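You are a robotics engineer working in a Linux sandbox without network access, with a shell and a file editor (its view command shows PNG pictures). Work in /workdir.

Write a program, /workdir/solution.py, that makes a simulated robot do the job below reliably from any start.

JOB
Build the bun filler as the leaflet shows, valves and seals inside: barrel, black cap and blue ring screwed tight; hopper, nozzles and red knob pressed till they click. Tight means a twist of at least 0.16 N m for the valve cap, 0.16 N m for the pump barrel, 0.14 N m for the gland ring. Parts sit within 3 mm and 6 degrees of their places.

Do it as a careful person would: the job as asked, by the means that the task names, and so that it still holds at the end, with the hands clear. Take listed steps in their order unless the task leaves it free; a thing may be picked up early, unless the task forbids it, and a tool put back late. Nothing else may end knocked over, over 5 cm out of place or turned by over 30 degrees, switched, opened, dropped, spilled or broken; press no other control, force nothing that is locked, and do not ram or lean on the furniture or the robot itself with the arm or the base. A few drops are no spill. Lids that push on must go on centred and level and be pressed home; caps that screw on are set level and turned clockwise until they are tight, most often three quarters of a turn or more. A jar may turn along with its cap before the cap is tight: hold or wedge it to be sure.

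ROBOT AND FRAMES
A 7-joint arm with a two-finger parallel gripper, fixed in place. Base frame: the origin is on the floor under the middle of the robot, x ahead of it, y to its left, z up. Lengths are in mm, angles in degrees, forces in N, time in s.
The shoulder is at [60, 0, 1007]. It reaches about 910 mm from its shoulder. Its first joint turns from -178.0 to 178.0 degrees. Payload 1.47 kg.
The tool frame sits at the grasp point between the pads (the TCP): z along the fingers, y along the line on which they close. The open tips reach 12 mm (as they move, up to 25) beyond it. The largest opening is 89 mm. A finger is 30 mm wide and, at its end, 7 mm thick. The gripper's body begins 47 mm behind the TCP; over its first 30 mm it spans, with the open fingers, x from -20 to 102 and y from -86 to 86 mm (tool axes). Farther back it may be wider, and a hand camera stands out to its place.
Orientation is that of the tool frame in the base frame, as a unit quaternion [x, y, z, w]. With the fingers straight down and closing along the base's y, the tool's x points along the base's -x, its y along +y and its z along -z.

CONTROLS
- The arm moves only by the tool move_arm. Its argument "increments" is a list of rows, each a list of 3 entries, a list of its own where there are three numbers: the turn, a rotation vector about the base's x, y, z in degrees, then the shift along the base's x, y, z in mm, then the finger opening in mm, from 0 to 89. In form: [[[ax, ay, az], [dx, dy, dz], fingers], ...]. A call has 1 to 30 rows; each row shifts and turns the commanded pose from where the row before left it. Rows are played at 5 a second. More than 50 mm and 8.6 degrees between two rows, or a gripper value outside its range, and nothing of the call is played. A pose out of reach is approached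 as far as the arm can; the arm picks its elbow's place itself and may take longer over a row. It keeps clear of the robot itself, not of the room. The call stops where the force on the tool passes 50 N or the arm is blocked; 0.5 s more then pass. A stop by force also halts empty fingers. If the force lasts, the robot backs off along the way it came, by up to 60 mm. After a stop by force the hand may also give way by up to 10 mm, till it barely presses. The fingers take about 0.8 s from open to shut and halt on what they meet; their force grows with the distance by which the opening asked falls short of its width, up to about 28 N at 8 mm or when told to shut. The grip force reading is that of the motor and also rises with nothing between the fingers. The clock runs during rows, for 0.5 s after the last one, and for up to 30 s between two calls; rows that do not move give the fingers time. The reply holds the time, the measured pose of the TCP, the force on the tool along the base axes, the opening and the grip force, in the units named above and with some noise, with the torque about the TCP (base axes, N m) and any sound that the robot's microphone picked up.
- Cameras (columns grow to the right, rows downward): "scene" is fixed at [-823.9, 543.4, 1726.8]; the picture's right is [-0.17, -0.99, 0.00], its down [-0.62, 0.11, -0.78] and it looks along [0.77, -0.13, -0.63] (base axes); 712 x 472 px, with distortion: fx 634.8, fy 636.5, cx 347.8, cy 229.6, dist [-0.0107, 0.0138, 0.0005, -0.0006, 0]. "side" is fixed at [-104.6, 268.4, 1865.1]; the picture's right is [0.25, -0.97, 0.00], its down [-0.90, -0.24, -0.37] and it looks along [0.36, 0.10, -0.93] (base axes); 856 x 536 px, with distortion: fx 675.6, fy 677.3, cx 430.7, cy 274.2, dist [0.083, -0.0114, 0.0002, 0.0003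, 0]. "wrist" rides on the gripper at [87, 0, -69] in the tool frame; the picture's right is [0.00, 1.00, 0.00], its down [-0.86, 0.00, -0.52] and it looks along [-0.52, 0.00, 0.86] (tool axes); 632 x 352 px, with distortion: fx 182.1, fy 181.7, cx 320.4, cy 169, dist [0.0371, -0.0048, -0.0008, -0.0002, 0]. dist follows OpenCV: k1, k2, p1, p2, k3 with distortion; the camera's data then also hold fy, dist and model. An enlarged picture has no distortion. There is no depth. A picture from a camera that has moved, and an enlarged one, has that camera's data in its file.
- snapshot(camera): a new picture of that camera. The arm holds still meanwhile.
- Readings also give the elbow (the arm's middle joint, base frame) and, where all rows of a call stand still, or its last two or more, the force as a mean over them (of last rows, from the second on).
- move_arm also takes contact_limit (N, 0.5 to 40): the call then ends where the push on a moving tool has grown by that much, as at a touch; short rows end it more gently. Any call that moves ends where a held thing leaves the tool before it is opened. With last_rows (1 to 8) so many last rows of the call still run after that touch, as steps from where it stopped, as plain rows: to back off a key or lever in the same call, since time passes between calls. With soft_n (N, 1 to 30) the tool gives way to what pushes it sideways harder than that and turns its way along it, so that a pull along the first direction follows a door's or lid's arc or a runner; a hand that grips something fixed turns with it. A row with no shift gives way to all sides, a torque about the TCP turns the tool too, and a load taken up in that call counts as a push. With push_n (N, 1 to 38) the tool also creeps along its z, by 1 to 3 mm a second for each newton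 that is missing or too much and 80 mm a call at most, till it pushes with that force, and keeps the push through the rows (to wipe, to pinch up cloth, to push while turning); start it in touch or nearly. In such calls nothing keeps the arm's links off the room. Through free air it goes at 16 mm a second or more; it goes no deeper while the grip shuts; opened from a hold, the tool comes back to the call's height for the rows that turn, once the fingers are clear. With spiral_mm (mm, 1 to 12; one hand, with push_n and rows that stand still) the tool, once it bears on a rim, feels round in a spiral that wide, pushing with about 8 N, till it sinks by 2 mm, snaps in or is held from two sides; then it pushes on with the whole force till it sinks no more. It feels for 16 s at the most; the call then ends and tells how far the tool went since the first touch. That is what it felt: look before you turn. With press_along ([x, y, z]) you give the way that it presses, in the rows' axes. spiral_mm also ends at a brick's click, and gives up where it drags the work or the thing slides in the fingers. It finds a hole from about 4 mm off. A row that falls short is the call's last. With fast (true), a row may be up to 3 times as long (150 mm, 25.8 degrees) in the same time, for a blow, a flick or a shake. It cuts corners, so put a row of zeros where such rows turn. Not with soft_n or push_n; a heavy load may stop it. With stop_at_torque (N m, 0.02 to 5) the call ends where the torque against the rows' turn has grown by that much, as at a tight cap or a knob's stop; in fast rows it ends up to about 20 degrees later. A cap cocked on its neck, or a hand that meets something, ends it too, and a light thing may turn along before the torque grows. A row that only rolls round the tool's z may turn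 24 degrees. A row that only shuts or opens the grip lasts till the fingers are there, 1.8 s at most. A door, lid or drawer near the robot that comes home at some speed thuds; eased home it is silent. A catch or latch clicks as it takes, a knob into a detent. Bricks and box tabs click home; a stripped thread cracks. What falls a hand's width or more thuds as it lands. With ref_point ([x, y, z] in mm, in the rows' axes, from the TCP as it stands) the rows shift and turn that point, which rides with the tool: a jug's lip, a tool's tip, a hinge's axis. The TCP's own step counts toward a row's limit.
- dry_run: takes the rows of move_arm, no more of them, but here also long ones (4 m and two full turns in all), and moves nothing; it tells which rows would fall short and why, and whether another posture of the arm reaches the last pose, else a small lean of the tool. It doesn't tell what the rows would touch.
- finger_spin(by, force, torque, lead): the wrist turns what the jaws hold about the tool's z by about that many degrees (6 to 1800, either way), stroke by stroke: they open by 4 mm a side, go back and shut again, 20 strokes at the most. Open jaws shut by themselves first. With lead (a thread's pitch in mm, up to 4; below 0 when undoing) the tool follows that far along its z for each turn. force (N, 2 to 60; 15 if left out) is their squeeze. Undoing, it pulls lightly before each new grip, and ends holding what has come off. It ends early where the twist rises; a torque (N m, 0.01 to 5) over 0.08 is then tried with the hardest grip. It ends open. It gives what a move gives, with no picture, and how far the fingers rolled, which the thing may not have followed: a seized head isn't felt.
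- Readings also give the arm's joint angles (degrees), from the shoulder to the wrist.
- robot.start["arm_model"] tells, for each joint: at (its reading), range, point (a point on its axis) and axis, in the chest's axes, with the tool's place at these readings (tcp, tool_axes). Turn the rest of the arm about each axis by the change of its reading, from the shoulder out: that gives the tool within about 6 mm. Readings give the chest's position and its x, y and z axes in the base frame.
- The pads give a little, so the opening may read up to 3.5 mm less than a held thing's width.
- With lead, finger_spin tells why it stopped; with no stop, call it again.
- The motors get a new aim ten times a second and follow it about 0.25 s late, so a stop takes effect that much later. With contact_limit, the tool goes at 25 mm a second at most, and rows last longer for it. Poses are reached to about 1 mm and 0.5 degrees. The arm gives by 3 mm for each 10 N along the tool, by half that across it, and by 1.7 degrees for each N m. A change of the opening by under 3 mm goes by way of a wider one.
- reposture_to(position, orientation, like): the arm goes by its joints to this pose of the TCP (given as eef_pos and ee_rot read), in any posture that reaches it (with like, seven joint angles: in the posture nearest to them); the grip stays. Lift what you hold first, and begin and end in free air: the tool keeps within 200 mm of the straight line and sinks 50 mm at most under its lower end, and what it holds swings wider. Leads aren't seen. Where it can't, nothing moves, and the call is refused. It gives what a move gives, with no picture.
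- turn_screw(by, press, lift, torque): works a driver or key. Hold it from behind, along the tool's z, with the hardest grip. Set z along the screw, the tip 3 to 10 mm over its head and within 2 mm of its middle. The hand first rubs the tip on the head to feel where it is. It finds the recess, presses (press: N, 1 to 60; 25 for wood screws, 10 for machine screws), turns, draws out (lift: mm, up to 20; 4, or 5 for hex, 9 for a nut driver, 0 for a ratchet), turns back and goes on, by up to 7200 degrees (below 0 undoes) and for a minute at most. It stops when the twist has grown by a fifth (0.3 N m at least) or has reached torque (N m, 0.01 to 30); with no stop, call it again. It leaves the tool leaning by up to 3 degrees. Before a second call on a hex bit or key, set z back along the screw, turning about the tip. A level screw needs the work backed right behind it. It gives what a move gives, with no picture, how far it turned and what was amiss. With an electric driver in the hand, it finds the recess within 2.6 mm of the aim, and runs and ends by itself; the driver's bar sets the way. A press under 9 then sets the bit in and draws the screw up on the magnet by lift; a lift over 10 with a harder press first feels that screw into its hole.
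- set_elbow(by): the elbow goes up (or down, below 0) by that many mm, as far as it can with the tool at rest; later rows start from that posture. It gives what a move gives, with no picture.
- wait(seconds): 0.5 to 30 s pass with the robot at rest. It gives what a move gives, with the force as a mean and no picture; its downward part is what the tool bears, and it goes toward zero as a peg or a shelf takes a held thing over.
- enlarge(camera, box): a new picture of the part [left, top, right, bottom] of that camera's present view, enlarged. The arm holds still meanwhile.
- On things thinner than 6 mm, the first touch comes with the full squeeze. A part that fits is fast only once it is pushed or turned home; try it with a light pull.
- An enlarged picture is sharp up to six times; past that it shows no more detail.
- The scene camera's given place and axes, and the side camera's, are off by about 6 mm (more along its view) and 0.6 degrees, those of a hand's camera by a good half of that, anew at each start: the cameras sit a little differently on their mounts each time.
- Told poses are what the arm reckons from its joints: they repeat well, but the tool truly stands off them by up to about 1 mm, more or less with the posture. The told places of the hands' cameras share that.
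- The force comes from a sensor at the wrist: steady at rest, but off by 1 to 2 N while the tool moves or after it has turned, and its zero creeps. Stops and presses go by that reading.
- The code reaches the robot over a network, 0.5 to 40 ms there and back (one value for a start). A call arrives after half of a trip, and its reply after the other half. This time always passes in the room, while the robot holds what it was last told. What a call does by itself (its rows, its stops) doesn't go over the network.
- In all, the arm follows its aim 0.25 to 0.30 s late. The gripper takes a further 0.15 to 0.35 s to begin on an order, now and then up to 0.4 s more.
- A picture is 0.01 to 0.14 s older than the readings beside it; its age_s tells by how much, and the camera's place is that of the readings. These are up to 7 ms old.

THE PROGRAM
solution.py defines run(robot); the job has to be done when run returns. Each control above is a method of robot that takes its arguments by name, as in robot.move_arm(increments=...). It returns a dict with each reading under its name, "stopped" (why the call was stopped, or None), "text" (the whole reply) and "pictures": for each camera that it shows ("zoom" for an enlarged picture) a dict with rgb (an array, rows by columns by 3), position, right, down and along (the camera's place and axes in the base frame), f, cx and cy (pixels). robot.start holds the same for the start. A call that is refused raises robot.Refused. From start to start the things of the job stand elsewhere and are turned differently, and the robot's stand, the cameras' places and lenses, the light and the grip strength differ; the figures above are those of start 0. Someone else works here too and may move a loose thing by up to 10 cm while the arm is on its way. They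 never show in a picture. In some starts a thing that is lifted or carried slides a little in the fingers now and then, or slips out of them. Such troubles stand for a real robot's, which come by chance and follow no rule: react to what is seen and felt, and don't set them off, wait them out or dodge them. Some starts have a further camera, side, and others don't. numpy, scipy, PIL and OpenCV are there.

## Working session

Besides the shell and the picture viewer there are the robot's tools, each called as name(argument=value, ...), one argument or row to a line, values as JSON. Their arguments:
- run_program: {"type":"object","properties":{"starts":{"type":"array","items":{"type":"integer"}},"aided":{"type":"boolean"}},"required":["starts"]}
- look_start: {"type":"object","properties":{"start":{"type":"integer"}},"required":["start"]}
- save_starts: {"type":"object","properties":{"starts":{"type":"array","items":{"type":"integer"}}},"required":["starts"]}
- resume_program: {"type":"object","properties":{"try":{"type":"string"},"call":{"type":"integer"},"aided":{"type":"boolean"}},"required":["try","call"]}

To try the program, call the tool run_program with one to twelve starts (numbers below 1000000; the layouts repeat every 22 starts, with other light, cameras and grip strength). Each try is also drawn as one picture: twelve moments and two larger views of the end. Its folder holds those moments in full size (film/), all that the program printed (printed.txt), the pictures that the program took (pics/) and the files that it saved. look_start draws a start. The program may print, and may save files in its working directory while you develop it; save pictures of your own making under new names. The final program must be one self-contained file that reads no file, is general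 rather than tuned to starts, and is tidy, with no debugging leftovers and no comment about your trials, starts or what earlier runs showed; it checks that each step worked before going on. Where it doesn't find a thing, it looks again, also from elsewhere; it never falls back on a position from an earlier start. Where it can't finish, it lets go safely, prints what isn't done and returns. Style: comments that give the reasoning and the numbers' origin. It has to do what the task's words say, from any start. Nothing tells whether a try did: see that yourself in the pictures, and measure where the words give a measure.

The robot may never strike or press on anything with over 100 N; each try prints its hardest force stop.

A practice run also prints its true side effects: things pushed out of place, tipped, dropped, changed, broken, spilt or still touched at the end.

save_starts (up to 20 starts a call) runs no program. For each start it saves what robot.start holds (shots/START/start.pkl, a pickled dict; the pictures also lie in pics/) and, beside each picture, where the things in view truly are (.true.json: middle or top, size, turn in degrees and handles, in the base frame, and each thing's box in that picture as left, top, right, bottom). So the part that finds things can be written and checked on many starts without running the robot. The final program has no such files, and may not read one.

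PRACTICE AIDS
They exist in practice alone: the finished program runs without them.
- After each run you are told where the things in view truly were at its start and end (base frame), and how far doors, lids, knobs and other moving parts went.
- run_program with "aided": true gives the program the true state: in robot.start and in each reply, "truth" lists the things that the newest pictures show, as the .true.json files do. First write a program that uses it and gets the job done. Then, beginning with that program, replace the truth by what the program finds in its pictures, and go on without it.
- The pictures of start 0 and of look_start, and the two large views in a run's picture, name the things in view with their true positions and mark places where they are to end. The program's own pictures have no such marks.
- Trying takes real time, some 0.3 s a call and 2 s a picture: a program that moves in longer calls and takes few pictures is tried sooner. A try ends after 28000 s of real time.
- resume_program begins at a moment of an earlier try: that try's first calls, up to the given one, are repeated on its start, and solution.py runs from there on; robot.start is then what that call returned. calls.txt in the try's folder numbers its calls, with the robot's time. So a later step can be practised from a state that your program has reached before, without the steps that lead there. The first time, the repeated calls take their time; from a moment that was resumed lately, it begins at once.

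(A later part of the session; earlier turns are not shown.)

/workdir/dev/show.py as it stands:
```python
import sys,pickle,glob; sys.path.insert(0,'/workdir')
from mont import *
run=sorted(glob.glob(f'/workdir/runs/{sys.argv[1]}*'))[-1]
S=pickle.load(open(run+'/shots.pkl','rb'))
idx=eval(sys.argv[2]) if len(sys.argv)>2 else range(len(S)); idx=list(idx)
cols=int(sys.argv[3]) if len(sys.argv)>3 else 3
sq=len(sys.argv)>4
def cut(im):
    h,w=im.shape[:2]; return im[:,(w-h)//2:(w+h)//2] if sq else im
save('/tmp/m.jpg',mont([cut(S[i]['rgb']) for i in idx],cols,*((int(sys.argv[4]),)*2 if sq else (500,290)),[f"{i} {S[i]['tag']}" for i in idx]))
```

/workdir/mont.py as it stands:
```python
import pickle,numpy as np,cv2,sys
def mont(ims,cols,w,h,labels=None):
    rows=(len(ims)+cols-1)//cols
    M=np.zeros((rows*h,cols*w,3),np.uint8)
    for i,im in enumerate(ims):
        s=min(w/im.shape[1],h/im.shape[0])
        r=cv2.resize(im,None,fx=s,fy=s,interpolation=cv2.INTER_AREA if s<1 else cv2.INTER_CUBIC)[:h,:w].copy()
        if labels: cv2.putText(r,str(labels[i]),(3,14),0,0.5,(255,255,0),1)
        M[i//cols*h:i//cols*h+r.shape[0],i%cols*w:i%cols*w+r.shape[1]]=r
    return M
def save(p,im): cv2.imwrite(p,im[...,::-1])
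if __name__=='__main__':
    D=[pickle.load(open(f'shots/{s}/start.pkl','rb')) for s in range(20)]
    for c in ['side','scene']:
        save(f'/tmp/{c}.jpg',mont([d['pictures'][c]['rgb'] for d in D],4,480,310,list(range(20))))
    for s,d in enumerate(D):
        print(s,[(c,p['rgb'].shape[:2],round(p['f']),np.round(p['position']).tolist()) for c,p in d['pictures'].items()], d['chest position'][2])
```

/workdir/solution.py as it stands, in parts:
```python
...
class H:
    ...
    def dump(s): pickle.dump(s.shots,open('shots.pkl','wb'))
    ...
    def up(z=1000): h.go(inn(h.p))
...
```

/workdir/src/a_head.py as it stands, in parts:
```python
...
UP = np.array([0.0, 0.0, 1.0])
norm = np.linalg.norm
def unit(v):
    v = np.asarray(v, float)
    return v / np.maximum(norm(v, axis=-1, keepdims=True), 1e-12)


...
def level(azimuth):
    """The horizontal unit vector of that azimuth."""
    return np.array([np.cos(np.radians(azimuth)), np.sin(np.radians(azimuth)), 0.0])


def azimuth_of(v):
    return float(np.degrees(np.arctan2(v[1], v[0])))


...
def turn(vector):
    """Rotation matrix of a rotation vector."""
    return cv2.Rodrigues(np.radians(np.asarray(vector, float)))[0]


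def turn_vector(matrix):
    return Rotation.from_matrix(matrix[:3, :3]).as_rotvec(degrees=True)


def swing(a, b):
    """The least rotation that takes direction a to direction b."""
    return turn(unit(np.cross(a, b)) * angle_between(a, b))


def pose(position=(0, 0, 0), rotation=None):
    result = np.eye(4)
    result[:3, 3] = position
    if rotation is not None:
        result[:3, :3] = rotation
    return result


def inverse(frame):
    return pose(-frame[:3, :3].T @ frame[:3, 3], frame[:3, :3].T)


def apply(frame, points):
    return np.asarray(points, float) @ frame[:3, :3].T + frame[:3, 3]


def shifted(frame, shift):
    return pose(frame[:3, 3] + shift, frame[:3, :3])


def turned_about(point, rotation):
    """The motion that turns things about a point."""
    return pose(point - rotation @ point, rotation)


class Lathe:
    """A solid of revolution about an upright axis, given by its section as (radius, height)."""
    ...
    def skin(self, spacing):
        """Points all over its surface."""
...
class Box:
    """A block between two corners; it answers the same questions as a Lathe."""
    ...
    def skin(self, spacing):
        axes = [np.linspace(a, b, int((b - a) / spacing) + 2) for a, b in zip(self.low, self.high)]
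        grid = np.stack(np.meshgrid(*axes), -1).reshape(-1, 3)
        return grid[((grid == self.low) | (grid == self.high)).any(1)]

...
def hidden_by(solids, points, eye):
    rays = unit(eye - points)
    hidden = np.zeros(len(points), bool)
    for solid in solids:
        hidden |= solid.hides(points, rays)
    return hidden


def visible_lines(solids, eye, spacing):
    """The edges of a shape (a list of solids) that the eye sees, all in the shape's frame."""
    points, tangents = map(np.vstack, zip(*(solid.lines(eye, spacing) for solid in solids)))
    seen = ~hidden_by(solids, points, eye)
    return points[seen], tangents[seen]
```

```bash
cd /workdir
cat > src/b_shapes.py <<'E'


# ----------------------------------------------------------------------------------------
# The things. Sizes are measured from enlarged pictures. Each thing's origin is the middle
# of its foot and its z is up when it stands as the leaflet shows it.
# ----------------------------------------------------------------------------------------

TABLE = 740.0  # height of the table top
BOARD = 8.0  # thickness of the two grey boards
SEAL_REST = 7.0  # the seals wait on little rests on a board

# Axes of the base's five ports, in the base's own frame.
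INLET, PUMP, OUTLET = (-66, 17), (20, 17), (86, 17)
SPIGOTS = ((34, -37), (90, -37))


class Kind:
    """A sort of thing: how it looks and, for a part, how it is held.

    colour, probe: its colour class, and a point of it that shows that colour from all sides.
    width: the opening that the fingers read on it.
    span: from which to which height of the part the pads are to bear.
    squeeze: by how much the opening asked falls short of the width (8 mm is the full force).
    lying: tilt of its axis and height of its origin when it lies on its side.
    """

    def __init__(self, name, solids, colour, probe, width=0, span=None, squeeze=10, lying=None):
        self.name, self.solids, self.colour, self.probe = name, solids, colour, np.array(probe)
        self.width, self.span, self.squeeze, self.lying = width, span, squeeze, lying
        self.skin = np.vstack([solid.skin(3 if span else 6) for solid in solids])
        self.bounds = Box(self.skin.min(0), self.skin.max(0))
        self.height = self.bounds.high[2]
        self.middle = self.height / 2 * UP
        self.radius = norm(self.skin - self.middle, axis=1).max()


BASE = Kind("base", [
    Box((-120, -61, 0), (120, 60, 6)),
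    Box((-98, -13, 6), (111.8, 46.8, 37.3)),
    Box((18.3, -54.6, 6), (105.7, -13, 29.4)),
    Lathe([(21.8, 37.8), (21.8, 72), (19.6, 72), (18.3, 70.7), (18.3, 56), (8.8, 56),
           (7.9, 55.1), (7.9, 38)], INLET),
    Lathe([(21.6, 37.8), (21.6, 54), (19.6, 54), (18.3, 52.7), (18.3, 38)], PUMP),
    Lathe([(16, 37.8), (16, 52), (12.7, 52), (12.7, 60.6), (11.5, 61.8), (8.8, 61.8),
           (7.9, 60.9), (7.9, 38)], OUTLET),
    *(Lathe([(0, 30), (4.9, 30), (4.9, 40.8), (3.7, 42), (0, 42)], at) for at in SPIGOTS),
], "pale", (0, 17, 38))
GREY_BOARD = Kind("board", [Box((-128, -133, 0), (128, 133, BOARD))], "grey", (0, 0, BOARD))
# An A3 sheet; it leans back so that its top is 265 mm over the table.
LEAFLET = Kind("leaflet", [Box((-210, 0, 0), (210, 1, 297))], "pale", (0, 0, 60))
LEAFLET_LEAN = 27.0

VALVE = Kind("valve", [Lathe([
    (0, 0), (6.3, 0), (7.3, 1), (7.3, 14), (6, 16), (6, 35), (5, 36), (0, 36)])],
    "blue", (0, 0, 14), width=12, span=(25, 36), lying=(93, 7.3))
CAP = Kind("black cap", [Lathe([
    (13.5, 0), (16.4, 0), (16.4, 27.8), (14.1, 30), (0, 30), (0, 25), (13.5, 25)])],
    "dark", (0, 0, 8), width=33, span=(10, 28), lying=(90, 16.4))
SEAL = Kind("seal", [Lathe([
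    (12.1, 0), (16.5, 0), (17.5, 1), (17.5, 5), (16.5, 6), (12.1, 6)])],
    "red", (15, 0, 3), width=35, span=(-0.5, 6), squeeze=3.5)
BARREL = Kind("barrel", [Lathe([
    (15, 0), (17.4, 0), (17.4, 10), (21.3, 10), (21.3, 24.8), (17, 26.4), (17, 90), (15, 90)])],
    "steel", (0, 0, 45), width=34.4, span=(60, 90), lying=(93, 21.8))
PISTON = Kind("piston", [Lathe([
    (0, 0), (14.3, 0), (14.3, 16.2), (5.9, 16.2), (5.9, 115), (4, 115), (4, 124), (3, 125),
    (0, 125)])],
    "steel", (0, 0, 14), width=12, span=(94, 115), lying=(95, 15.5))
GLAND = Kind("blue ring", [Lathe([
    (17.8, 0), (21.9, 0), (21.9, 14.7), (20.7, 16), (6.6, 16), (6.6, 11), (17.8, 11)])],
    "blue", (13, 0, 12), width=43.2, span=(2.5, 15), lying=(90, 21.9))
KNOB = Kind("red knob", [Lathe([
    (4.8, 0), (15, 0), (15.9, 1), (15.9, 18.8), (13, 23.8), (0, 25), (0, 10), (4.8, 10)])],
    "red", (0, 0, 14), width=31.6, span=(4, 19), lying=(90, 15.9))
HOPPER = Kind("hopper", [Lathe([
    (13.5, 0), (17.6, 0), (17.6, 10), (21.6, 10), (21.6, 15), (17.8, 15), (17.8, 30), (56, 74),
    (56, 110), (53.2, 110), (53.2, 75), (13.5, 30)])],
    "steel", (0, 0, 60), width=7, span=(86, 110), lying=(63, 15.7))
HOPPER_WALL = 54.0  # too wide for the hand, it is pinched by its wall, this far from its axis
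LID = Kind("lid", [Lathe([
    (0, 0), (51, 0), (51, 8), (57, 8), (57, 10.5), (8.4, 10.5), (8.4, 19.3), (12.9, 20.3),
    (12.9, 31), (10.9, 33), (0, 33)])],
    "dark", (0, 0, 25), width=25.6, span=(17, 31))
NOZZLE = Kind("nozzle", [Lathe([
    (0, 0), (9.8, 0), (9.8, 15.3), (6.8, 17.5), (3, 74), (0, 74)])],
    "steel", (0, 0, 16), width=10.5, span=(40, 60), lying=(96.5, 11))

PARTS = {HOPPER: 1, LID: 1, GLAND: 1, KNOB: 1, SEAL: 2, BARREL: 1, PISTON: 1, VALVE: 2, CAP: 1,
         NOZZLE: 2}


class Thing:
    """One thing in the room, and where it was last seen."""

    def __init__(self, kind, frame, score=0.0):
        self.kind, self.frame, self.score = kind, frame, score

    @property
    def foot(self):
        return self.frame[:3, 3]

    @property
    def axis(self):
        return self.frame[:3, 2]

    @property
    def middle(self):
        return apply(self.frame, self.kind.middle)
E
cat > src/c_arm.py <<'E'


# ----------------------------------------------------------------------------------------
# The arm and its hand.
# ----------------------------------------------------------------------------------------

SHOULDER = np.array([60.0, 0.0, 1007.0])
WIDE = 89.0  # the largest opening
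OVERHEAD = 1070.0  # with the TCP this high the fingers clear the leaflet, the tallest thing


class Mishap(Exception):
    """A move or a step didn't go as it should."""


def tip_reach(opening):
    """How far the tips stand beyond the TCP: they swing on 55 mm links, from 12 to 25 mm."""
    return np.sqrt(55 ** 2 - (opening / 2 - 9) ** 2) - 30


def finger_boxes(opening):
    """Pad, pad holder and links of both fingers in the tool frame, measured from pictures."""
    y, z = opening / 2, tip_reach(opening)
    corners = [((-16, y, z - 41), (16, y + 7, z)),
               ((-8, y, z - 52), (8, y + 14, z - 9)),
               ((-14, min(y, 13), -62), (14, y + 18, z - 40)),
               ((-7, y + 10, z - 75), (7, y + 33, z - 42)),
               ((-7, y + 30, z - 95), (7, min(y + 52, 86), z - 55))]
    return [Box(np.multiply(a, (1, side, 1)), np.multiply(b, (1, side, 1)))
            for a, b in corners for side in (1, -1)]


# The gripper's body, which widens toward the wrist, the wrist, the camera and its strut.
BODY_BOXES = [Box((-25, -52, -80), (25, 52, -47)), Box((-32, -52, -120), (32, 52, -80)),
              Box((-39, -52, -185), (39, 52, -120)), Box((-45, -45, -290), (45, 45, -185)),
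              Box((73, -13, -101), (105, 13, -64)), Box((30, -6, -135), (80, 6, -88))]


def pointing_down(heading, pitch=0.0):
    """The tool's axes with its camera side toward the heading; a pitch lifts that side."""
    x = level(heading)
    return np.stack([x, np.cross(-UP, x), -UP], 1) @ turn([0, pitch, 0])


def to_polar(frame):
    """A tool pose as the arm sees it: azimuth, radius, height, heading and lean (two numbers).

    Heading and lean count from the arm's own direction, so the heading is close to the
    wrist's roll. A path that is straight in these numbers never winds the wrist past its end.
    """
    out = frame[:3, 3] - SHOULDER
    azimuth = azimuth_of(out)
    local = turn(-azimuth * UP) @ frame[:3, :3]
    lean = swing(-UP, local[:, 2])
    heading = azimuth_of(lean.T @ local[:, 0])
    return np.array([azimuth, norm(out[:2]), frame[2, 3], heading, *turn_vector(lean)[:2]])


def from_polar(polar):
    azimuth, radius, height, heading, *lean = polar
    position = np.append((SHOULDER + radius * level(azimuth))[:2], height)
    return pose(position, turn(azimuth * UP) @ turn([*lean, 0]) @ pointing_down(heading))


def polar_path(start, goal):
    """Poses along the arm's natural arc from start to goal, about one row apart."""
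    a, b = to_polar(start), to_polar(goal)
    d = np.abs(b - a)
    length = norm([np.radians(d[0]) * max(a[1], b[1]), d[1], d[2]])
    angle = norm([b[0] + b[3] - a[0] - a[3], d[4], d[5]])
    return [from_polar(p) for p in np.linspace(a, b, int(max(length / 45, angle / 7.5)) + 2)[1:]]


class Arm:
    """Moves the tool through poses and keeps the newest readings."""

    def __init__(self, robot):
        self.robot = robot
        self.reading = robot.start
        self.model = {key: np.array(value) for key, value in robot.start["arm_model"].items()}
        self.chest = pose(robot.start["chest position"], np.array(robot.start["chest axes"]).T)
        self.aim = self.tool  # rows add to the commanded pose, not to the measured one
        self.opening = WIDE
        self.sounds = ""

    @property
    def tool(self):
        return pose(self.reading["eef_pos"], Rotation.from_quat(self.reading["ee_rot"]).as_matrix())

    @property
    def width(self):
        return self.reading["gripper_width"]

    @property
    def force(self):
        return np.array(self.reading["contact_force"])

    def forward(self, joints):
        """The tool's pose and each joint's point and axis at these joint angles."""
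        motion, points, axes = self.chest, [], []
        for point, axis, angle in zip(self.model["point"], self.model["axis"],
                                      joints - self.model["at"]):
            points.append(apply(motion, point))
            axes.append(motion[:3, :3] @ axis)
            motion = motion @ turned_about(point, turn(axis * angle))
        tool = motion @ pose(self.model["tcp"], self.model["tool_axes"].T)
        return tool, np.array(points), np.array(axes)

    def posture(self, frame):
        """Joint angles and points that reach a pose with the elbow up (joint 3 at 0), or None."""
        azimuth, _, _, heading, *_ = to_polar(frame)
        joints = np.array([azimuth, 15, 0, 105, 0, 60, -heading])
        free = [0, 1, 3, 4, 5, 6]
        for _ in range(25):
            tool, points, axes = self.forward(joints)
            # One radian of turn counts as 200 mm of shift.
            error = np.append(frame[:3, 3] - tool[:3, 3],
                              200 * np.radians(turn_vector(frame @ inverse(tool))))
            if norm(error) < 0.5:
                break
            slope = np.hstack([np.cross(axes, tool[:3, 3] - points), 200 * axes])[free].T
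            step = np.degrees(np.linalg.solve(slope.T @ slope + 25 * np.eye(6), slope.T @ error))
            joints[free] += step * min(1, 25 / np.abs(step).max())
        else:
            return None
        # Keep off a stretched or folded elbow and a straight wrist, where the arm can't follow
        # a line. The last 10 degrees of roll, past the joint's end, come from a swing of the elbow.
        low, high = (-170, -80, -1, 20, -120, 14, -185), (170, 105, 1, 163, 120, 150, 185)
        return (joints, points) if np.all((joints > low) & (joints < high)) else None

    def rows(self, frames, step=48.0):
        """Rows from the commanded pose through the poses, within the limits of a row."""
        rows, last = [], self.aim
        for frame in frames:
            shift, rotation = frame[:3, 3] - last[:3, 3], turn_vector(frame @ inverse(last))
            count = int(max(norm(shift) / step, norm(rotation) / 8.5)) + 1
            rows += [[(rotation / count).tolist(), (shift / count).tolist(), self.opening]] * count
            last = frame
        return rows

    def note(self, reply):
        self.reading = reply
        self.sounds += str(reply.get("heard", ""))

    def play(self, frames, step=48.0, **options):
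        """Moves through the poses. Returns why the arm stopped early, or None."""
        rows = self.rows(frames, step)
        for first in range(0, len(rows), 30):
            self.note(self.robot.move_arm(increments=rows[first:first + 30], **options))
            short = "out of reach" in self.reading["text"]
            if self.reading["stopped"] or short or "push_n" in options:
                self.aim = self.tool
                return self.reading["stopped"] or ("out of reach" if short else None)
        self.aim = frames[-1]
        return None

    def move(self, frames, step=48.0):
        """Moves through poses where nothing should be in the way."""
        stopped = self.play(frames, step)
        if stopped:
            raise Mishap(f"the arm stopped on its way ({stopped})")

    def can_follow(self, frames):
        """Asks the robot whether the arm gets through the poses from where it is."""
        frames = frames[::-1][::len(frames) // 30 + 1][::-1]
        rows = [[turn_vector(b @ inverse(a)).tolist(), (b[:3, 3] - a[:3, 3]).tolist(), self.opening]
                for a, b in zip([self.aim] + frames, frames)]
        return "would fall short" not in self.robot.dry_run(increments=rows)

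    def set_fingers(self, opening):
        self.opening = float(np.clip(opening, 0, WIDE))
        self.move([self.aim, self.aim])

    def raise_elbow(self):
        """The arm drops its elbow when the wrist nears its end; this brings it back up."""
        posture = self.posture(self.aim)
        sag = posture[1][3, 2] - self.reading["elbow"][2] if posture else 0
        if sag > 30 and abs(posture[0][6]) < 135:
            self.note(self.robot.set_elbow(by=float(sag)))
E
cat > dev/collect.py <<'E'

import pickle,time
CAM=pose([86.7,0,-69.2],np.array([[0,1,0],[-.8558,0,-.5174],[-.5174,0,.8558]]).T)
def run(robot):
    arm=Arm(robot); shots=[]; TT={}
    def keep(r):
        for t in r.get('truth',[]): TT[(t['name'],tuple(t['centre']))]=dict(t,at=len(shots))
    def snap(cam,box,tag):
        r=robot.enlarge(camera=cam,box=[float(b) for b in box]); z=dict(r['pictures']['zoom']); z.update(tag=tag,cam=cam,tool=arm.tool,w=arm.width,q=arm.reading['joint angles'],truth=r['truth']); shots.append(z); keep(r)
    def zoom(cam,P,rad,tag):
        c=robot.start['pictures'][cam]; F=arm.tool@CAM if cam=='wrist' else pose(c['position'],np.c_[c['right'],c['down'],c['along']])
        q=apply(inverse(F),P); u=c['f']*q[0]/q[2]+c['cx']; v=c['f']*q[1]/q[2]+c['cy']; hh,ww=c['rgb'].shape[:2]
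        h=min(max(c['f']*rad/q[2],hh/12),hh/2); w=h*ww/hh; u=np.clip(u,w,ww-w); v=np.clip(v,h,hh-h); snap(cam,[u-w,v-h,u+w,v+h],tag)
    def go(F):
        ok=arm.posture(F); s=arm.play(polar_path(arm.aim,F)); e=arm.reading['elbow'][2]; arm.raise_elbow()
        if s or not ok or e!=arm.reading['elbow'][2]: print(to_polar(F).round(),s,ok and ok[0].round(),arm.reading['joint angles'],e,arm.reading['elbow'][2],file=log)
    log=open('log.txt','w'); keep(robot.start); print(robot.start['joint angles'],file=log)
    c=np.array([t for t in robot.start['truth'] if 'base' in t['name']][0]['centre']); az=azimuth_of(c-SHOULDER)
    arm.move([shifted(arm.aim,(OVERHEAD-arm.aim[2,3])*UP)])
    for k,(r,pitch,box) in enumerate(((540,0,[170,20,470,187]),(470,38,[170,25,470,192]))):
        for a in np.linspace(-66,66,7)[::1-2*k]:
            go(pose(np.append((SHOULDER+r*level(az+a))[:2],OVERHEAD-25*k),pointing_down(az+a,pitch))); snap('wrist',box,'survey')
            if a==0: snap('wrist',[0,0,632,352],'wide')
    for cam in robot.start['pictures']:
        if cam!='wrist':
            hh,ww=robot.start['pictures'][cam]['rgb'].shape[:2]; snap(cam,[0,0,ww,hh],'wide'); zoom(cam,c,130,'base')
            if cam=='scene':
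                for s in (-400,0,400): zoom(cam,c+s*level(az+90),240,'survey')
    go(pose(np.append((SHOULDER+500*level(az))[:2],OVERHEAD),pointing_down(az)))
    for dh,pt,d in ((-120,0,300),(-60,20,300),(0,0,280),(60,-10,320),(120,15,290)):
        R=pointing_down(az+dh,pt); go(pose(c-R@apply(CAM,[0,-20,d]),R)); zoom('wrist',c,105,'base')
    print(robot.dry_run(increments=[[[0,0,0],[0,0,10],89]])['text'],arm.reading['time_s'],file=log)
    pickle.dump(shots,open('shots.pkl','wb')); pickle.dump((dict(robot.start),list(TT.values())),open('start.pkl','wb')); log.close()
E
cat src/a_head.py src/b_shapes.py src/c_arm.py dev/collect.py > solution.py; df -h . | tail -1
```

```text
/dev/vda        252G  1.6G   80G   2% /
```

run_program(
  starts=[22,28,34],
  aided=true,
)

```text
start 22: the program ran to its end; ended at 49 s after 53 calls; force stops 0; side effects: none; picture: runs/008_start22/film.png
truly, at the start (base frame, mm): bun filler base middle [334.0, 444.0, 776.0], turned -57.0 degrees; poppet valve middle [625.0, 156.0, 766.0], turned 89.0 degrees; sealing ring middle [-4.0, 577.0, 758.0], turned -49.0 degrees; poppet valve middle [387.0, 76.0, 758.0], turned -146.0 degrees; sealing ring middle [48.0, 516.0, 758.0], turned -49.0 degrees; pump piston middle [594.0, 242.0, 810.0], turned -43.0 degrees; hopper lid middle [127.0, 570.0, 764.0], turned -49.0 degrees; filling nozzle middle [579.0, -26.0, 747.0], turned 26.0 degrees; filling nozzle middle [270.0, 198.0, 777.0], turned -51.0 degrees; valve cap middle [611.0, 104.0, 763.0], turned 12.0 degrees; pump barrel middle [255.0, 265.0, 785.0], turned -64.0 degrees; gland ring middle [460.0, 67.0, 754.0], turned 33.0 degrees; plunger knob middle [648.0, 436.0, 753.0], turned 159.0 degrees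; custard hopper middle [-53.0, 708.0, 795.0], turned 56.0 degrees; grey fittings board middle [532.0, 190.0, 749.0], turned -43.0 degrees; bun filler leaflet middle [437.0, 636.0, 873.0], turned -45.0 degrees
truly, at the end (base frame, mm): bun filler base middle [334.0, 444.0, 776.0], turned -57.0 degrees; poppet valve middle [625.0, 156.0, 766.0], turned 89.0 degrees; sealing ring middle [-4.0, 577.0, 758.0], turned -49.0 degrees; poppet valve middle [387.0, 76.0, 758.0], turned -146.0 degrees; sealing ring middle [48.0, 516.0, 758.0], turned -49.0 degrees; pump piston middle [594.0, 242.0, 810.0], turned -43.0 degrees; hopper lid middle [127.0, 570.0, 764.0], turned -49.0 degrees; filling nozzle middle [579.0, -26.0, 747.0], turned 26.0 degrees; filling nozzle middle [270.0, 198.0, 777.0], turned -51.0 degrees; valve cap middle [611.0, 104.0, 763.0], turned 12.0 degrees; pump barrel middle [255.0, 265.0, 785.0], turned -64.0 degrees; gland ring middle [460.0, 67.0, 754.0], turned 33.0 degrees; plunger knob middle [648.0, 436.0, 753.0], turned 159.0 degrees; custard hopper middle [-53.0, 708.0, 795.0], turned 56.0 degrees; bun filler leaflet middle [437.0, 636.0, 873.0], turned -45.0 degrees; grey parts board middle [88.0, 623.0, 749.0], turned -49.0 degrees

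start 28: the program ran to its end; ended at 45 s after 50 calls; force stops 0; side effects: none; picture: runs/008_start28/film.png
truly, at the start (base frame, mm): bun filler base middle [490.0, 376.0, 776.0], turned 53.0 degrees; poppet valve middle [756.0, 307.0, 758.0], turned -129.0 degrees; sealing ring middle [155.0, 568.0, 758.0], turned -40.0 degrees; poppet valve middle [363.0, 276.0, 758.0], turned 60.0 degrees; sealing ring middle [216.0, 517.0, 758.0], turned -40.0 degrees; pump piston middle [704.0, 240.0, 810.0], turned -42.0 degrees; hopper lid middle [307.0, 671.0, 764.0], turned 159.0 degrees; filling nozzle middle [711.0, 366.0, 777.0], turned -100.0 degrees; filling nozzle middle [533.0, 186.0, 785.0], turned 5.0 degrees; valve cap middle [476.0, 119.0, 756.0], turned -38.0 degrees; pump barrel middle [661.0, 119.0, 793.0], turned -173.0 degrees; gland ring middle [861.0, 138.0, 748.0], turned 141.0 degrees; plunger knob middle [742.0, 153.0, 760.0], turned 99.0 degrees; custard hopper middle [129.0, 773.0, 780.0], turned -120.0 degrees; grey fittings board middle [643.0, 188.0, 749.0], turned -42.0 degrees
truly, at the end (base frame, mm): bun filler base middle [490.0, 376.0, 776.0], turned 53.0 degrees; poppet valve middle [756.0, 307.0, 758.0], turned -129.0 degrees; sealing ring middle [155.0, 568.0, 758.0], turned -40.0 degrees; poppet valve middle [363.0, 276.0, 758.0], turned 60.0 degrees; sealing ring middle [216.0, 517.0, 758.0], turned -40.0 degrees; pump piston middle [704.0, 240.0, 810.0], turned -42.0 degrees; hopper lid middle [307.0, 671.0, 764.0], turned 159.0 degrees; filling nozzle middle [711.0, 366.0, 777.0], turned -100.0 degrees; filling nozzle middle [533.0, 186.0, 785.0], turned 5.0 degrees; valve cap middle [476.0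, 119.0, 756.0], turned -38.0 degrees; pump barrel middle [661.0, 119.0, 793.0], turned -173.0 degrees; gland ring middle [861.0, 138.0, 748.0], turned 141.0 degrees; plunger knob middle [742.0, 153.0, 760.0], turned 99.0 degrees; custard hopper middle [129.0, 773.0, 780.0], turned -120.0 degrees; bun filler leaflet middle [711.0, 575.0, 873.0], turned -51.0 degrees; grey fittings board middle [643.0, 188.0, 749.0], turned -42.0 degrees

start 34: the program ran to its end; ended at 51 s after 52 calls; force stops 0; side effects: none; picture: runs/008_start34/film.png
truly, at the start (base frame, mm): bun filler base middle [381.0, 385.0, 776.0], turned 140.0 degrees; poppet valve middle [694.0, 117.0, 766.0], turned -80.0 degrees; sealing ring middle [71.0, 560.0, 758.0], turned -41.0 degrees; poppet valve middle [340.0, 260.0, 758.0], turned -114.0 degrees; sealing ring middle [131.0, 507.0, 758.0], turned -41.0 degrees; pump piston middle [666.0, 235.0, 810.0], turned -45.0 degrees; hopper lid middle [216.0, 623.0, 764.0], turned -23.0 degrees; filling nozzle middle [716.0, 150.0, 785.0], turned 125.0 degrees; filling nozzle middle [600.0, 303.0, 785.0], turned 55.0 degrees; valve cap middle [625.0, 120.0, 763.0], turned 1.0 degrees; pump barrel middle [581.0, 440.0, 760.0], turned 4.0 degrees; gland ring middle [681.0, -21.0, 748.0], turned 129.0 degrees; plunger knob middle [515.0, 70.0, 757.0], turned 102.0 degrees; custard hopper middle [58.0, 774.0, 780.0], turned 119.0 degrees; grey parts board middle [156.0, 618.0, 749.0], turned -41.0 degrees
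truly, at the end (base frame, mm): bun filler base middle [381.0, 385.0, 776.0], turned 140.0 degrees; poppet valve middle [694.0, 117.0, 766.0], turned -80.0 degrees; sealing ring middle [71.0, 560.0, 758.0], turned -41.0 degrees; poppet valve middle [340.0, 260.0, 758.0], turned -114.0 degrees; sealing ring middle [131.0, 507.0, 758.0], turned -41.0 degrees; pump piston middle [666.0, 235.0, 810.0], turned -45.0 degrees; hopper lid middle [216.0, 623.0, 764.0], turned -23.0 degrees; filling nozzle middle [716.0, 150.0, 785.0], turned 125.0 degrees; filling nozzle middle [600.0, 303.0, 785.0], turned 55.0 degrees; valve cap middle [625.0, 120.0, 763.0], turned 1.0 degrees; pump barrel middle [581.0, 440.0, 760.0], turned 4.0 degrees; gland ring middle [681.0, -21.0, 748.0], turned 129.0 degrees; plunger knob middle [515.0, 70.0, 757.0], turned 102.0 degrees; custard hopper middle [58.0, 774.0, 780.0], turned 119.0 degrees; bun filler leaflet middle [655.0, 584.0, 873.0], turned -46.0 degrees; grey fittings board middle [602.0, 185.0, 749.0], turned -45.0 degrees
```

```bash
cd /workdir; ls runs; cat runs/*start{22,28,34}/log.txt; python3 dev/show.py "*start22" "[0,1,2,3,4,5,6,7,8,9,10,11,12,13,14,15,-5,-4,-2,-1]" 4
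```

```text
002_start0
003_start2
004_start2
005_start2
006_start2
007_start2
008_start22
008_start28
008_start34
[38.1, -4.8, 0.2, 111.9, 0.0, 72.9, -141.7]
[ 124.  470. 1045.    0.   -0.  -38.] None [124. -25.   0. 145.  -0.  22.   0.] [-10.6, 33.6, 137.7, 141.7, -45.3, 31.8, 33.1] 1264.0 1272.0
[ 102.  470. 1045.   -0.   -0.  -38.] None [102. -25.   0. 145.  -0.  22.   0.] [-54.2, 27.1, 156.8, 143.8, -23.5, 24.9, 17.0] 1263.0 1290.0
[  -8.  470. 1045.    0.   -0.  -38.] None [ -8. -25.   0. 145.   0.  22.  -0.] [-166.4, 27.0, 158.9, 144.2, -21.9, 24.3, 16.4] 1255.1 1290.0
every row is in reach 49.0
[56.3, -19.2, -21.1, 121.8, -7.0, 76.1, -141.9]
every row is in reach 44.8
[59.8, -2.4, 1.1, 107.4, 0.0, 75.0, -119.1]
[ 116.  470. 1045.   -0.    0.  -38.] None [116. -25.   0. 145.  -0.  22.   0.] [-42.7, 26.9, 159.1, 144.2, -21.8, 24.4, 15.9] 1263.0 1290.0
[   6.  470. 1045.    0.   -0.  -38.] None [  6. -25.   0. 145.   0.  22.  -0.] [-157.5, 26.3, 163.7, 144.6, -16.8, 23.4, 12.5] 1253.0 1292.1
every row is in reach 50.9
```

View /tmp/m.jpg

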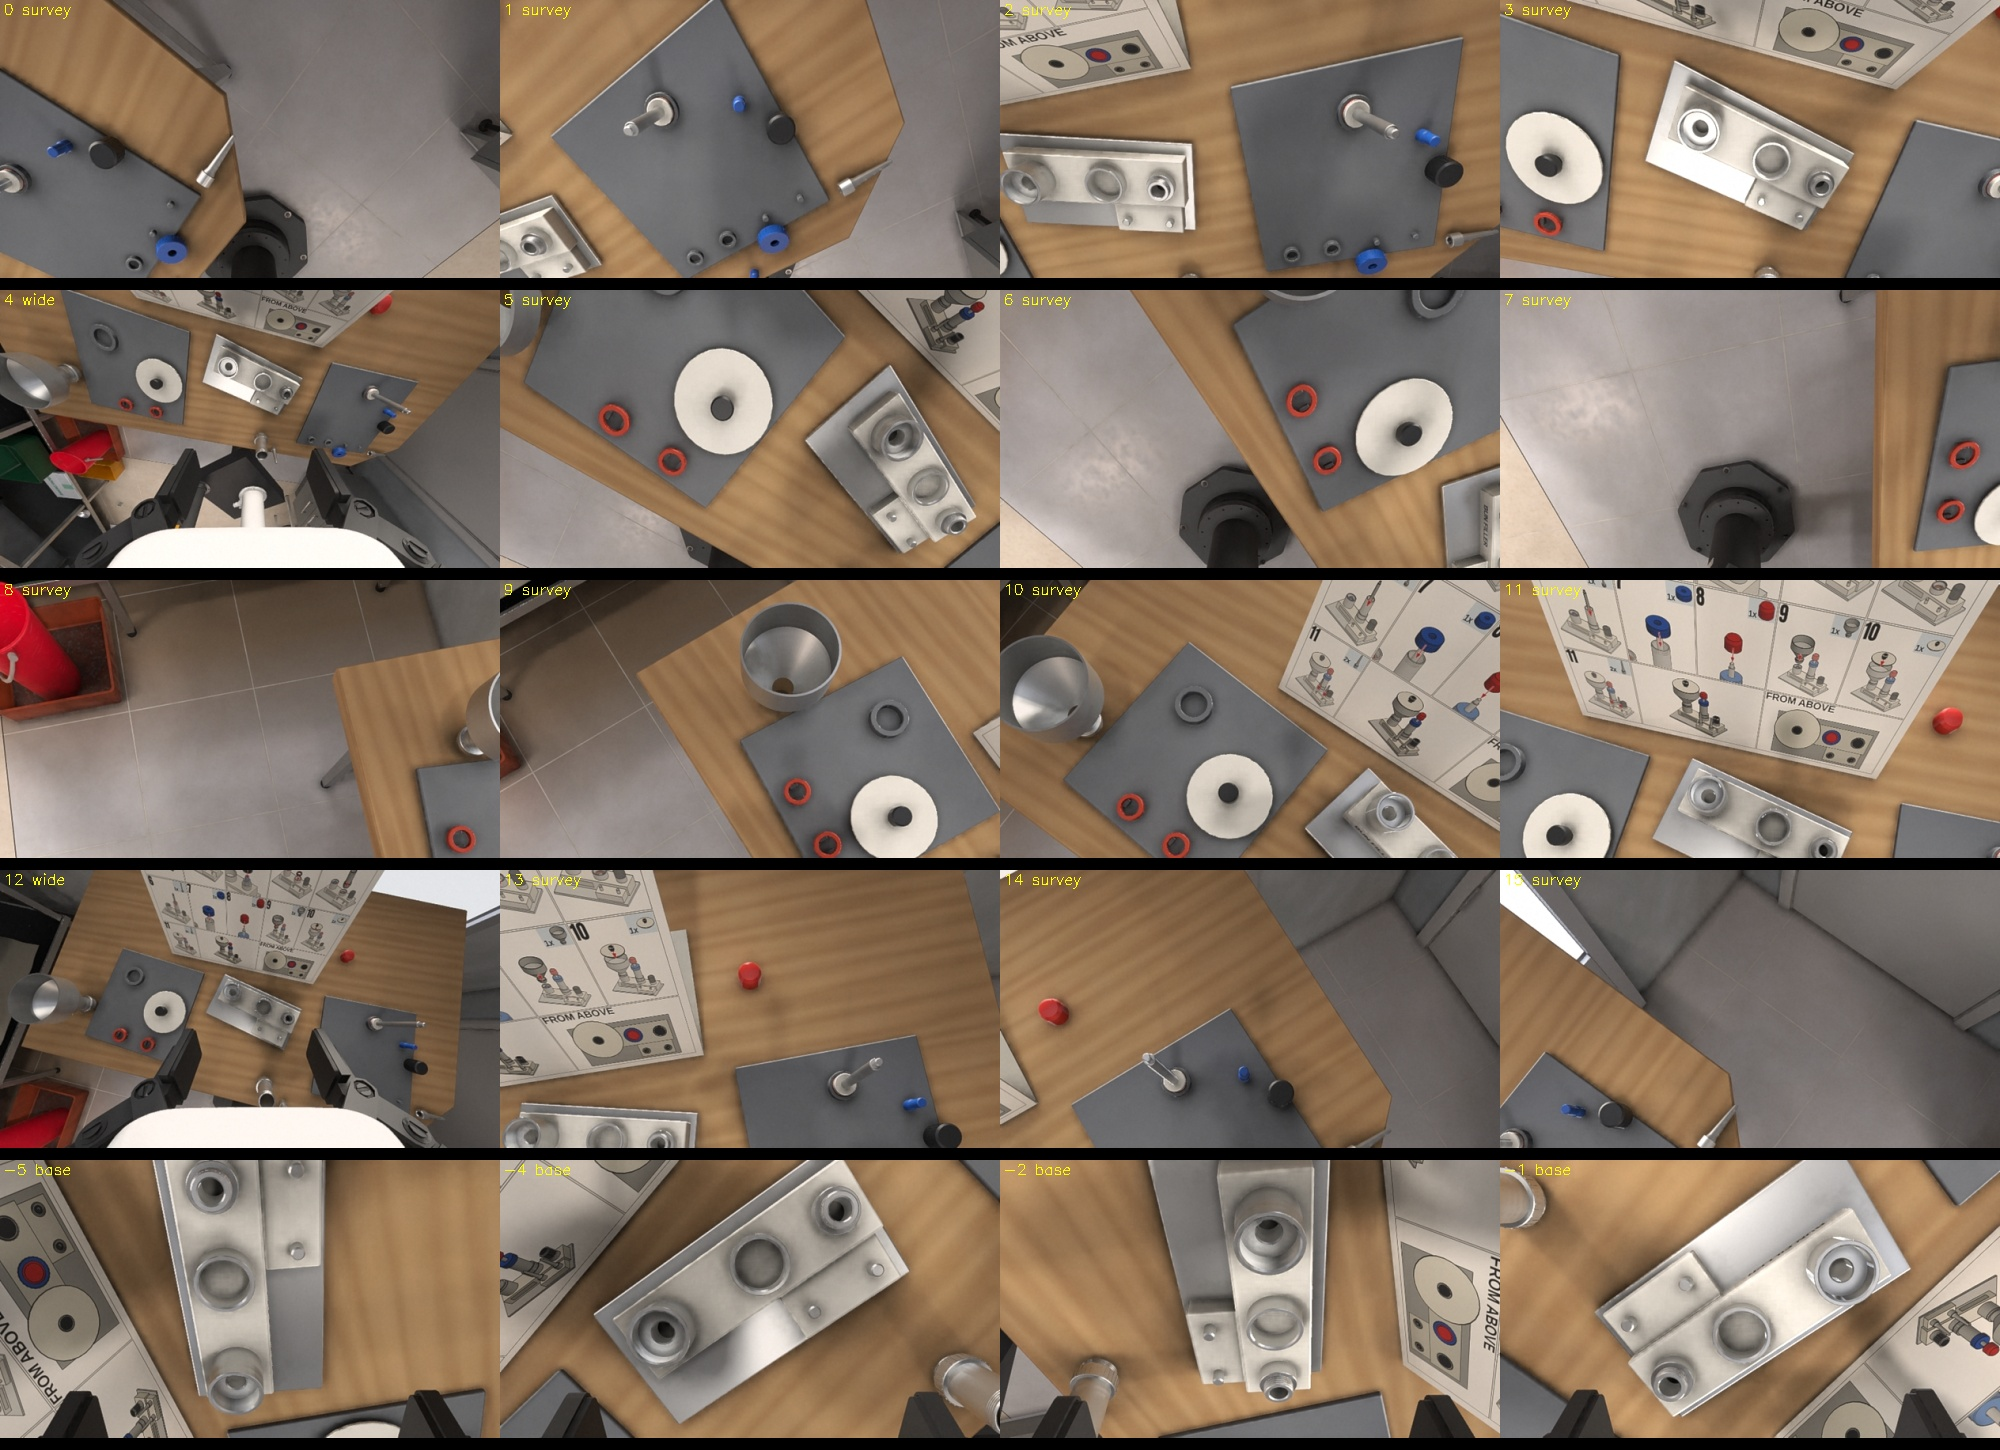

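```bash
cd /workdir
python3 - <<'E'
s=open('dev/collect.py').read()
a=s.index("    for k,(r,pitch,box)"); b=s.index("    for cam in robot.start['pictures']:")
s=s[:a]+'''    for k,(r,pitch,n) in enumerate(((460,-12,5),(560,8,8),(620,30,8))):
        for a in np.linspace(-1,1,n)[::1-2*(k%2)]*(50,63,56)[k]:
            go(from_polar([az+a,r,OVERHEAD,0,0,-pitch])); snap('wrist',[170,20,470,187],'survey')
'''+s[b:]
s=s.replace("go(pose(np.append((SHOULDER+500*level(az))[:2],OVERHEAD),pointing_down(az)))","go(from_polar([az,560,OVERHEAD,0,0,-20])); snap('wrist',[0,0,632,352],'wide')").replace("arm.reading['time_s'],file","arm.reading['time_s'],arm.reading['joint angles'],file")
open('dev/collect.py','w').write(s)
E
cat src/a_head.py src/b_shapes.py src/c_arm.py dev/collect.py > solution.py
```

```text
(no output)
```

```bash
cd /workdir; cat > src/d_vision.py <<'E'


# ----------------------------------------------------------------------------------------
# Seeing. Things are found, and their poses refined, by matching the edges of their known
# shapes to the edges in enlarged pictures of the hand camera.
# ----------------------------------------------------------------------------------------

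# The hand camera in the tool frame (columns: the picture's right, its down, the view).
CAMERA = pose((86.7, 0, -69.2), np.array([[0, 1, 0], [-0.8558, 0, -0.5174], [-0.5174, 0, 0.8558]]).T)
EDGE_STEP = 16.0  # a change of colour this large (of 255) over two pixels is half an edge


def strength(step):
    """How much a change of colour counts as an edge, 0 to 1; glints count no more than rims."""
    return step ** 2 / (step ** 2 + EDGE_STEP ** 2)


def colour_masks(rgb):
    """Loose colour classes. They only rule places out, so they allow for any cast of light."""
    r, g, b = np.moveaxis(rgb + 4, 2, 0)
    bright = np.maximum(np.maximum(r, g), b)
    blue = (b > 1.25 * g) & (b > 1.45 * r)
    red = (r > 1.85 * g) & (r > 1.7 * b)
    wood = (r > 1.45 * b) & (g > 1.15 * b) & (r > 1.08 * g) & ~red
    plain = ~(blue | red | wood)
    return {"blue": blue, "red": red, "wood": wood, "grey": plain, "steel": ~(blue | red),
            "pale": plain & (bright > 100), "dark": ~(blue | red) & (bright < 100)}


class Picture:
    """An enlarged picture of the hand camera.

    mount is shared by all pictures: by how much the camera sits off its told place (shift,
    turn) and its focal length is off (per cent).
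    """

    def __init__(self, data, told, mount, opening):
        self.told, self.mount = told, mount
        self.focal, self.centre = data["f"], np.array([data["cx"], data["cy"]])
        self.rgb = cv2.GaussianBlur(data["rgb"].astype(np.float32), (0, 0), 0.8)
        self.size = np.array(self.rgb.shape[1::-1])
        self.colours = colour_masks(self.rgb)
        self.tool = told @ inverse(CAMERA)
        self.hand = finger_boxes(opening)[:6] + BODY_BOXES[:1]
        self.load = None  # the part that the hand held meanwhile

    def camera(self, mount=None):
        mount = self.mount if mount is None else mount
        return self.told @ pose(mount[:3], turn(mount[3:6]))

    def project(self, points, mount=None):
        """Pixels and depths of points."""
        mount = self.mount if mount is None else mount
        q = apply(inverse(self.camera(mount)), points)
        depth = np.maximum(q[..., 2], 1e-3)
        return q[..., :2] / depth[..., None] * self.focal * (1 + mount[6] / 100) + self.centre, depth

    def inside(self, pixels, border=0):
        return ((pixels >= border) & (pixels <= self.size - 1 - border)).all(-1)

    def sees(self, points, others=(), border=0):
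        """Which points are in the picture and hidden by neither the hand nor the other things."""
        seen = self.inside(self.project(points)[0], border)
        eye = self.camera()[:3, 3]
        screens = [(self.hand, self.tool, np.ones(len(points), bool))]
        for thing in list(others) + ([self.load] if self.load else []):
            near = norm(np.cross(unit(points - eye), thing.middle - eye), axis=1) < thing.kind.radius
            screens.append((thing.kind.solids, thing.frame, near))
        for solids, frame, near in screens:
            near = near & seen
            if near.any():
                back = inverse(frame)
                seen[near] = ~hidden_by(solids, apply(back, points[near]), apply(back, eye))
        return seen

    def shows(self, colour, points):
        pixels = np.clip(self.project(points)[0], 0, self.size - 1).round().astype(int)
        return self.colours[colour][pixels[:, 1], pixels[:, 0]]

    def outline(self, thing, gap):
        """A thing's visible edges, about gap pixels apart: own points, pixels and directions."""
        eye = self.camera()[:3, 3]
        spacing = max(gap * norm(thing.middle - eye) / self.focal, thing.kind.radius / 60)
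        points, tangents = visible_lines(thing.kind.solids, apply(inverse(thing.frame), eye), spacing)
        pixels = self.project(apply(thing.frame, points))[0]
        ahead = self.project(apply(thing.frame, points + 0.1 * tangents))[0]
        return points, pixels, unit(ahead - pixels)


class EdgeMatch:
    """The picture's edges that lie within some pixels (reach) across a thing's expected edges."""

    def __init__(self, picture, thing, others, reach):
        self.picture = picture
        points, pixels, along = picture.outline(thing, 5)
        seen = picture.sees(apply(thing.frame, points), others, 3)
        self.share = seen.mean() if len(seen) else 0.0
        self.points, self.pixels, along = points[seen], pixels[seen], along[seen]
        self.across = along[:, ::-1] * [1, -1]
        if not seen.any():
            return
        offsets = np.arange(-reach - 2.0, reach + 3)
        grid = self.pixels[:, None] + offsets[:, None] * self.across[:, None]
        colours = sum(cv2.remap(picture.rgb, (grid + k * along[:, None]).astype(np.float32), None,
                                cv2.INTER_LINEAR, borderMode=cv2.BORDER_REPLICATE)
                      for k in (-1.5, 0, 1.5)) / 3
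        steps = norm(colours[:, 2:] - colours[:, :-2], axis=2)
        before, here, after = steps[:, :-2], steps[:, 1:-1], steps[:, 2:]
        peak = (here > before) & (here >= after)
        # A parabola through three samples puts each peak between the pixels.
        bend = np.minimum(before - 2 * here + after, -1e-6)
        self.places = offsets[2:-2] + np.where(peak, 0.5 * (before - after) / bend, 0)
        self.strengths = np.where(peak, strength(here), 0)

    def travel(self, frame, mount=None):
        """How far each expected edge has moved across itself with the thing at this pose."""
        pixels = self.picture.project(apply(frame, self.points), mount)[0]
        return ((pixels - self.pixels) * self.across).sum(1)

    def pair(self, travel, blur):
        """For each expected edge: the way to the best edge near it, and how good that one is."""
        ways = self.places - np.reshape(travel, (-1, 1))
        worth = self.strengths * np.exp(-0.5 * (ways / blur) ** 2)
        best = np.arange(len(ways)), worth.argmax(1)
        return ways[best], worth[best]


def match_edges(thing, pictures, others, reach):
    others = [other for other in others if other is not thing]
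    matches = []
    for picture in pictures:
        pixel, depth = picture.project(thing.middle)
        if depth > 20 and picture.inside(pixel, -thing.kind.radius * picture.focal / depth):
            matches.append(EdgeMatch(picture, thing, others, reach))
    return [match for match in matches if len(match.points) >= 12]


def edge_score(thing, pictures, others=()):
    """Which share of a thing's edges the pictures show, less what they would match by chance."""
    total = weight = 0.0
    for match in match_edges(thing, pictures, others, 4):
        total += match.share * match.pair(0, 1.2)[1].mean()
        weight += match.share
    return total / (weight + 0.05)


def fit(thing, pictures, slack, others=(), blurs=(4, 2, 1.2), mount_slack=None):
    """Moves a thing until its edges lie on those in the pictures, and returns it as a new Thing.

    slack has one row for each way in which the thing is free: a shift and a turn about its
    middle (six numbers), of the size by which it is likely to be off. blurs: how many pixels
    away edges pull, from round to round. With mount_slack the camera's mount is fitted too.
    """
    others = [other for other in others if other is not thing]
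    slack = np.array(slack, float)
    mount, first_mount = pictures[0].mount, pictures[0].mount.copy()
    x = np.zeros(len(slack) + (0 if mount_slack is None else len(mount)))

    def state(x):
        motion = x[:len(slack)] @ slack
        frame = shifted(turned_about(thing.middle, turn(motion[3:])) @ thing.frame, motion[:3])
        return frame, first_mount + (0 if mount_slack is None else x[len(slack):] * mount_slack)

    for blur in blurs:
        matches = match_edges(Thing(thing.kind, state(x)[0]), pictures, others, int(2.5 * blur) + 2)
        for _ in range(5):
            states = [state(x)] + [state(x + 1e-3 * e) for e in np.eye(len(x))]
            normal, right = np.eye(len(x)), -x
            for match in matches:
                travel, *nudged = (match.travel(*s) for s in states)
                slope = (np.array(nudged) - travel) / 1e-3
                ways, worth = match.pair(travel, blur)
                # Neighbouring samples err alike, so about ten of them make one measurement.
                weighted = slope * worth / (10 * blur ** 2)
                normal, right = normal + weighted @ slope.T, right + weighted @ ways
            x = x + np.linalg.solve(normal, right)
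        mount[:] = state(x)[1]
    result = Thing(thing.kind, state(x)[0])
    result.score = edge_score(result, pictures, others)
    return result


def freedom(shift=(0, 0, 0), rotation=(0, 0, 0), axes=np.eye(3)):
    """The slack for fit: likely errors along and about three axes (columns); 0 holds it fixed."""
    rows = np.kron(np.eye(2), axes.T) * np.append(shift, rotation)[:, None]
    return rows[rows.any(1)]
E
```

```text
(no output)
```

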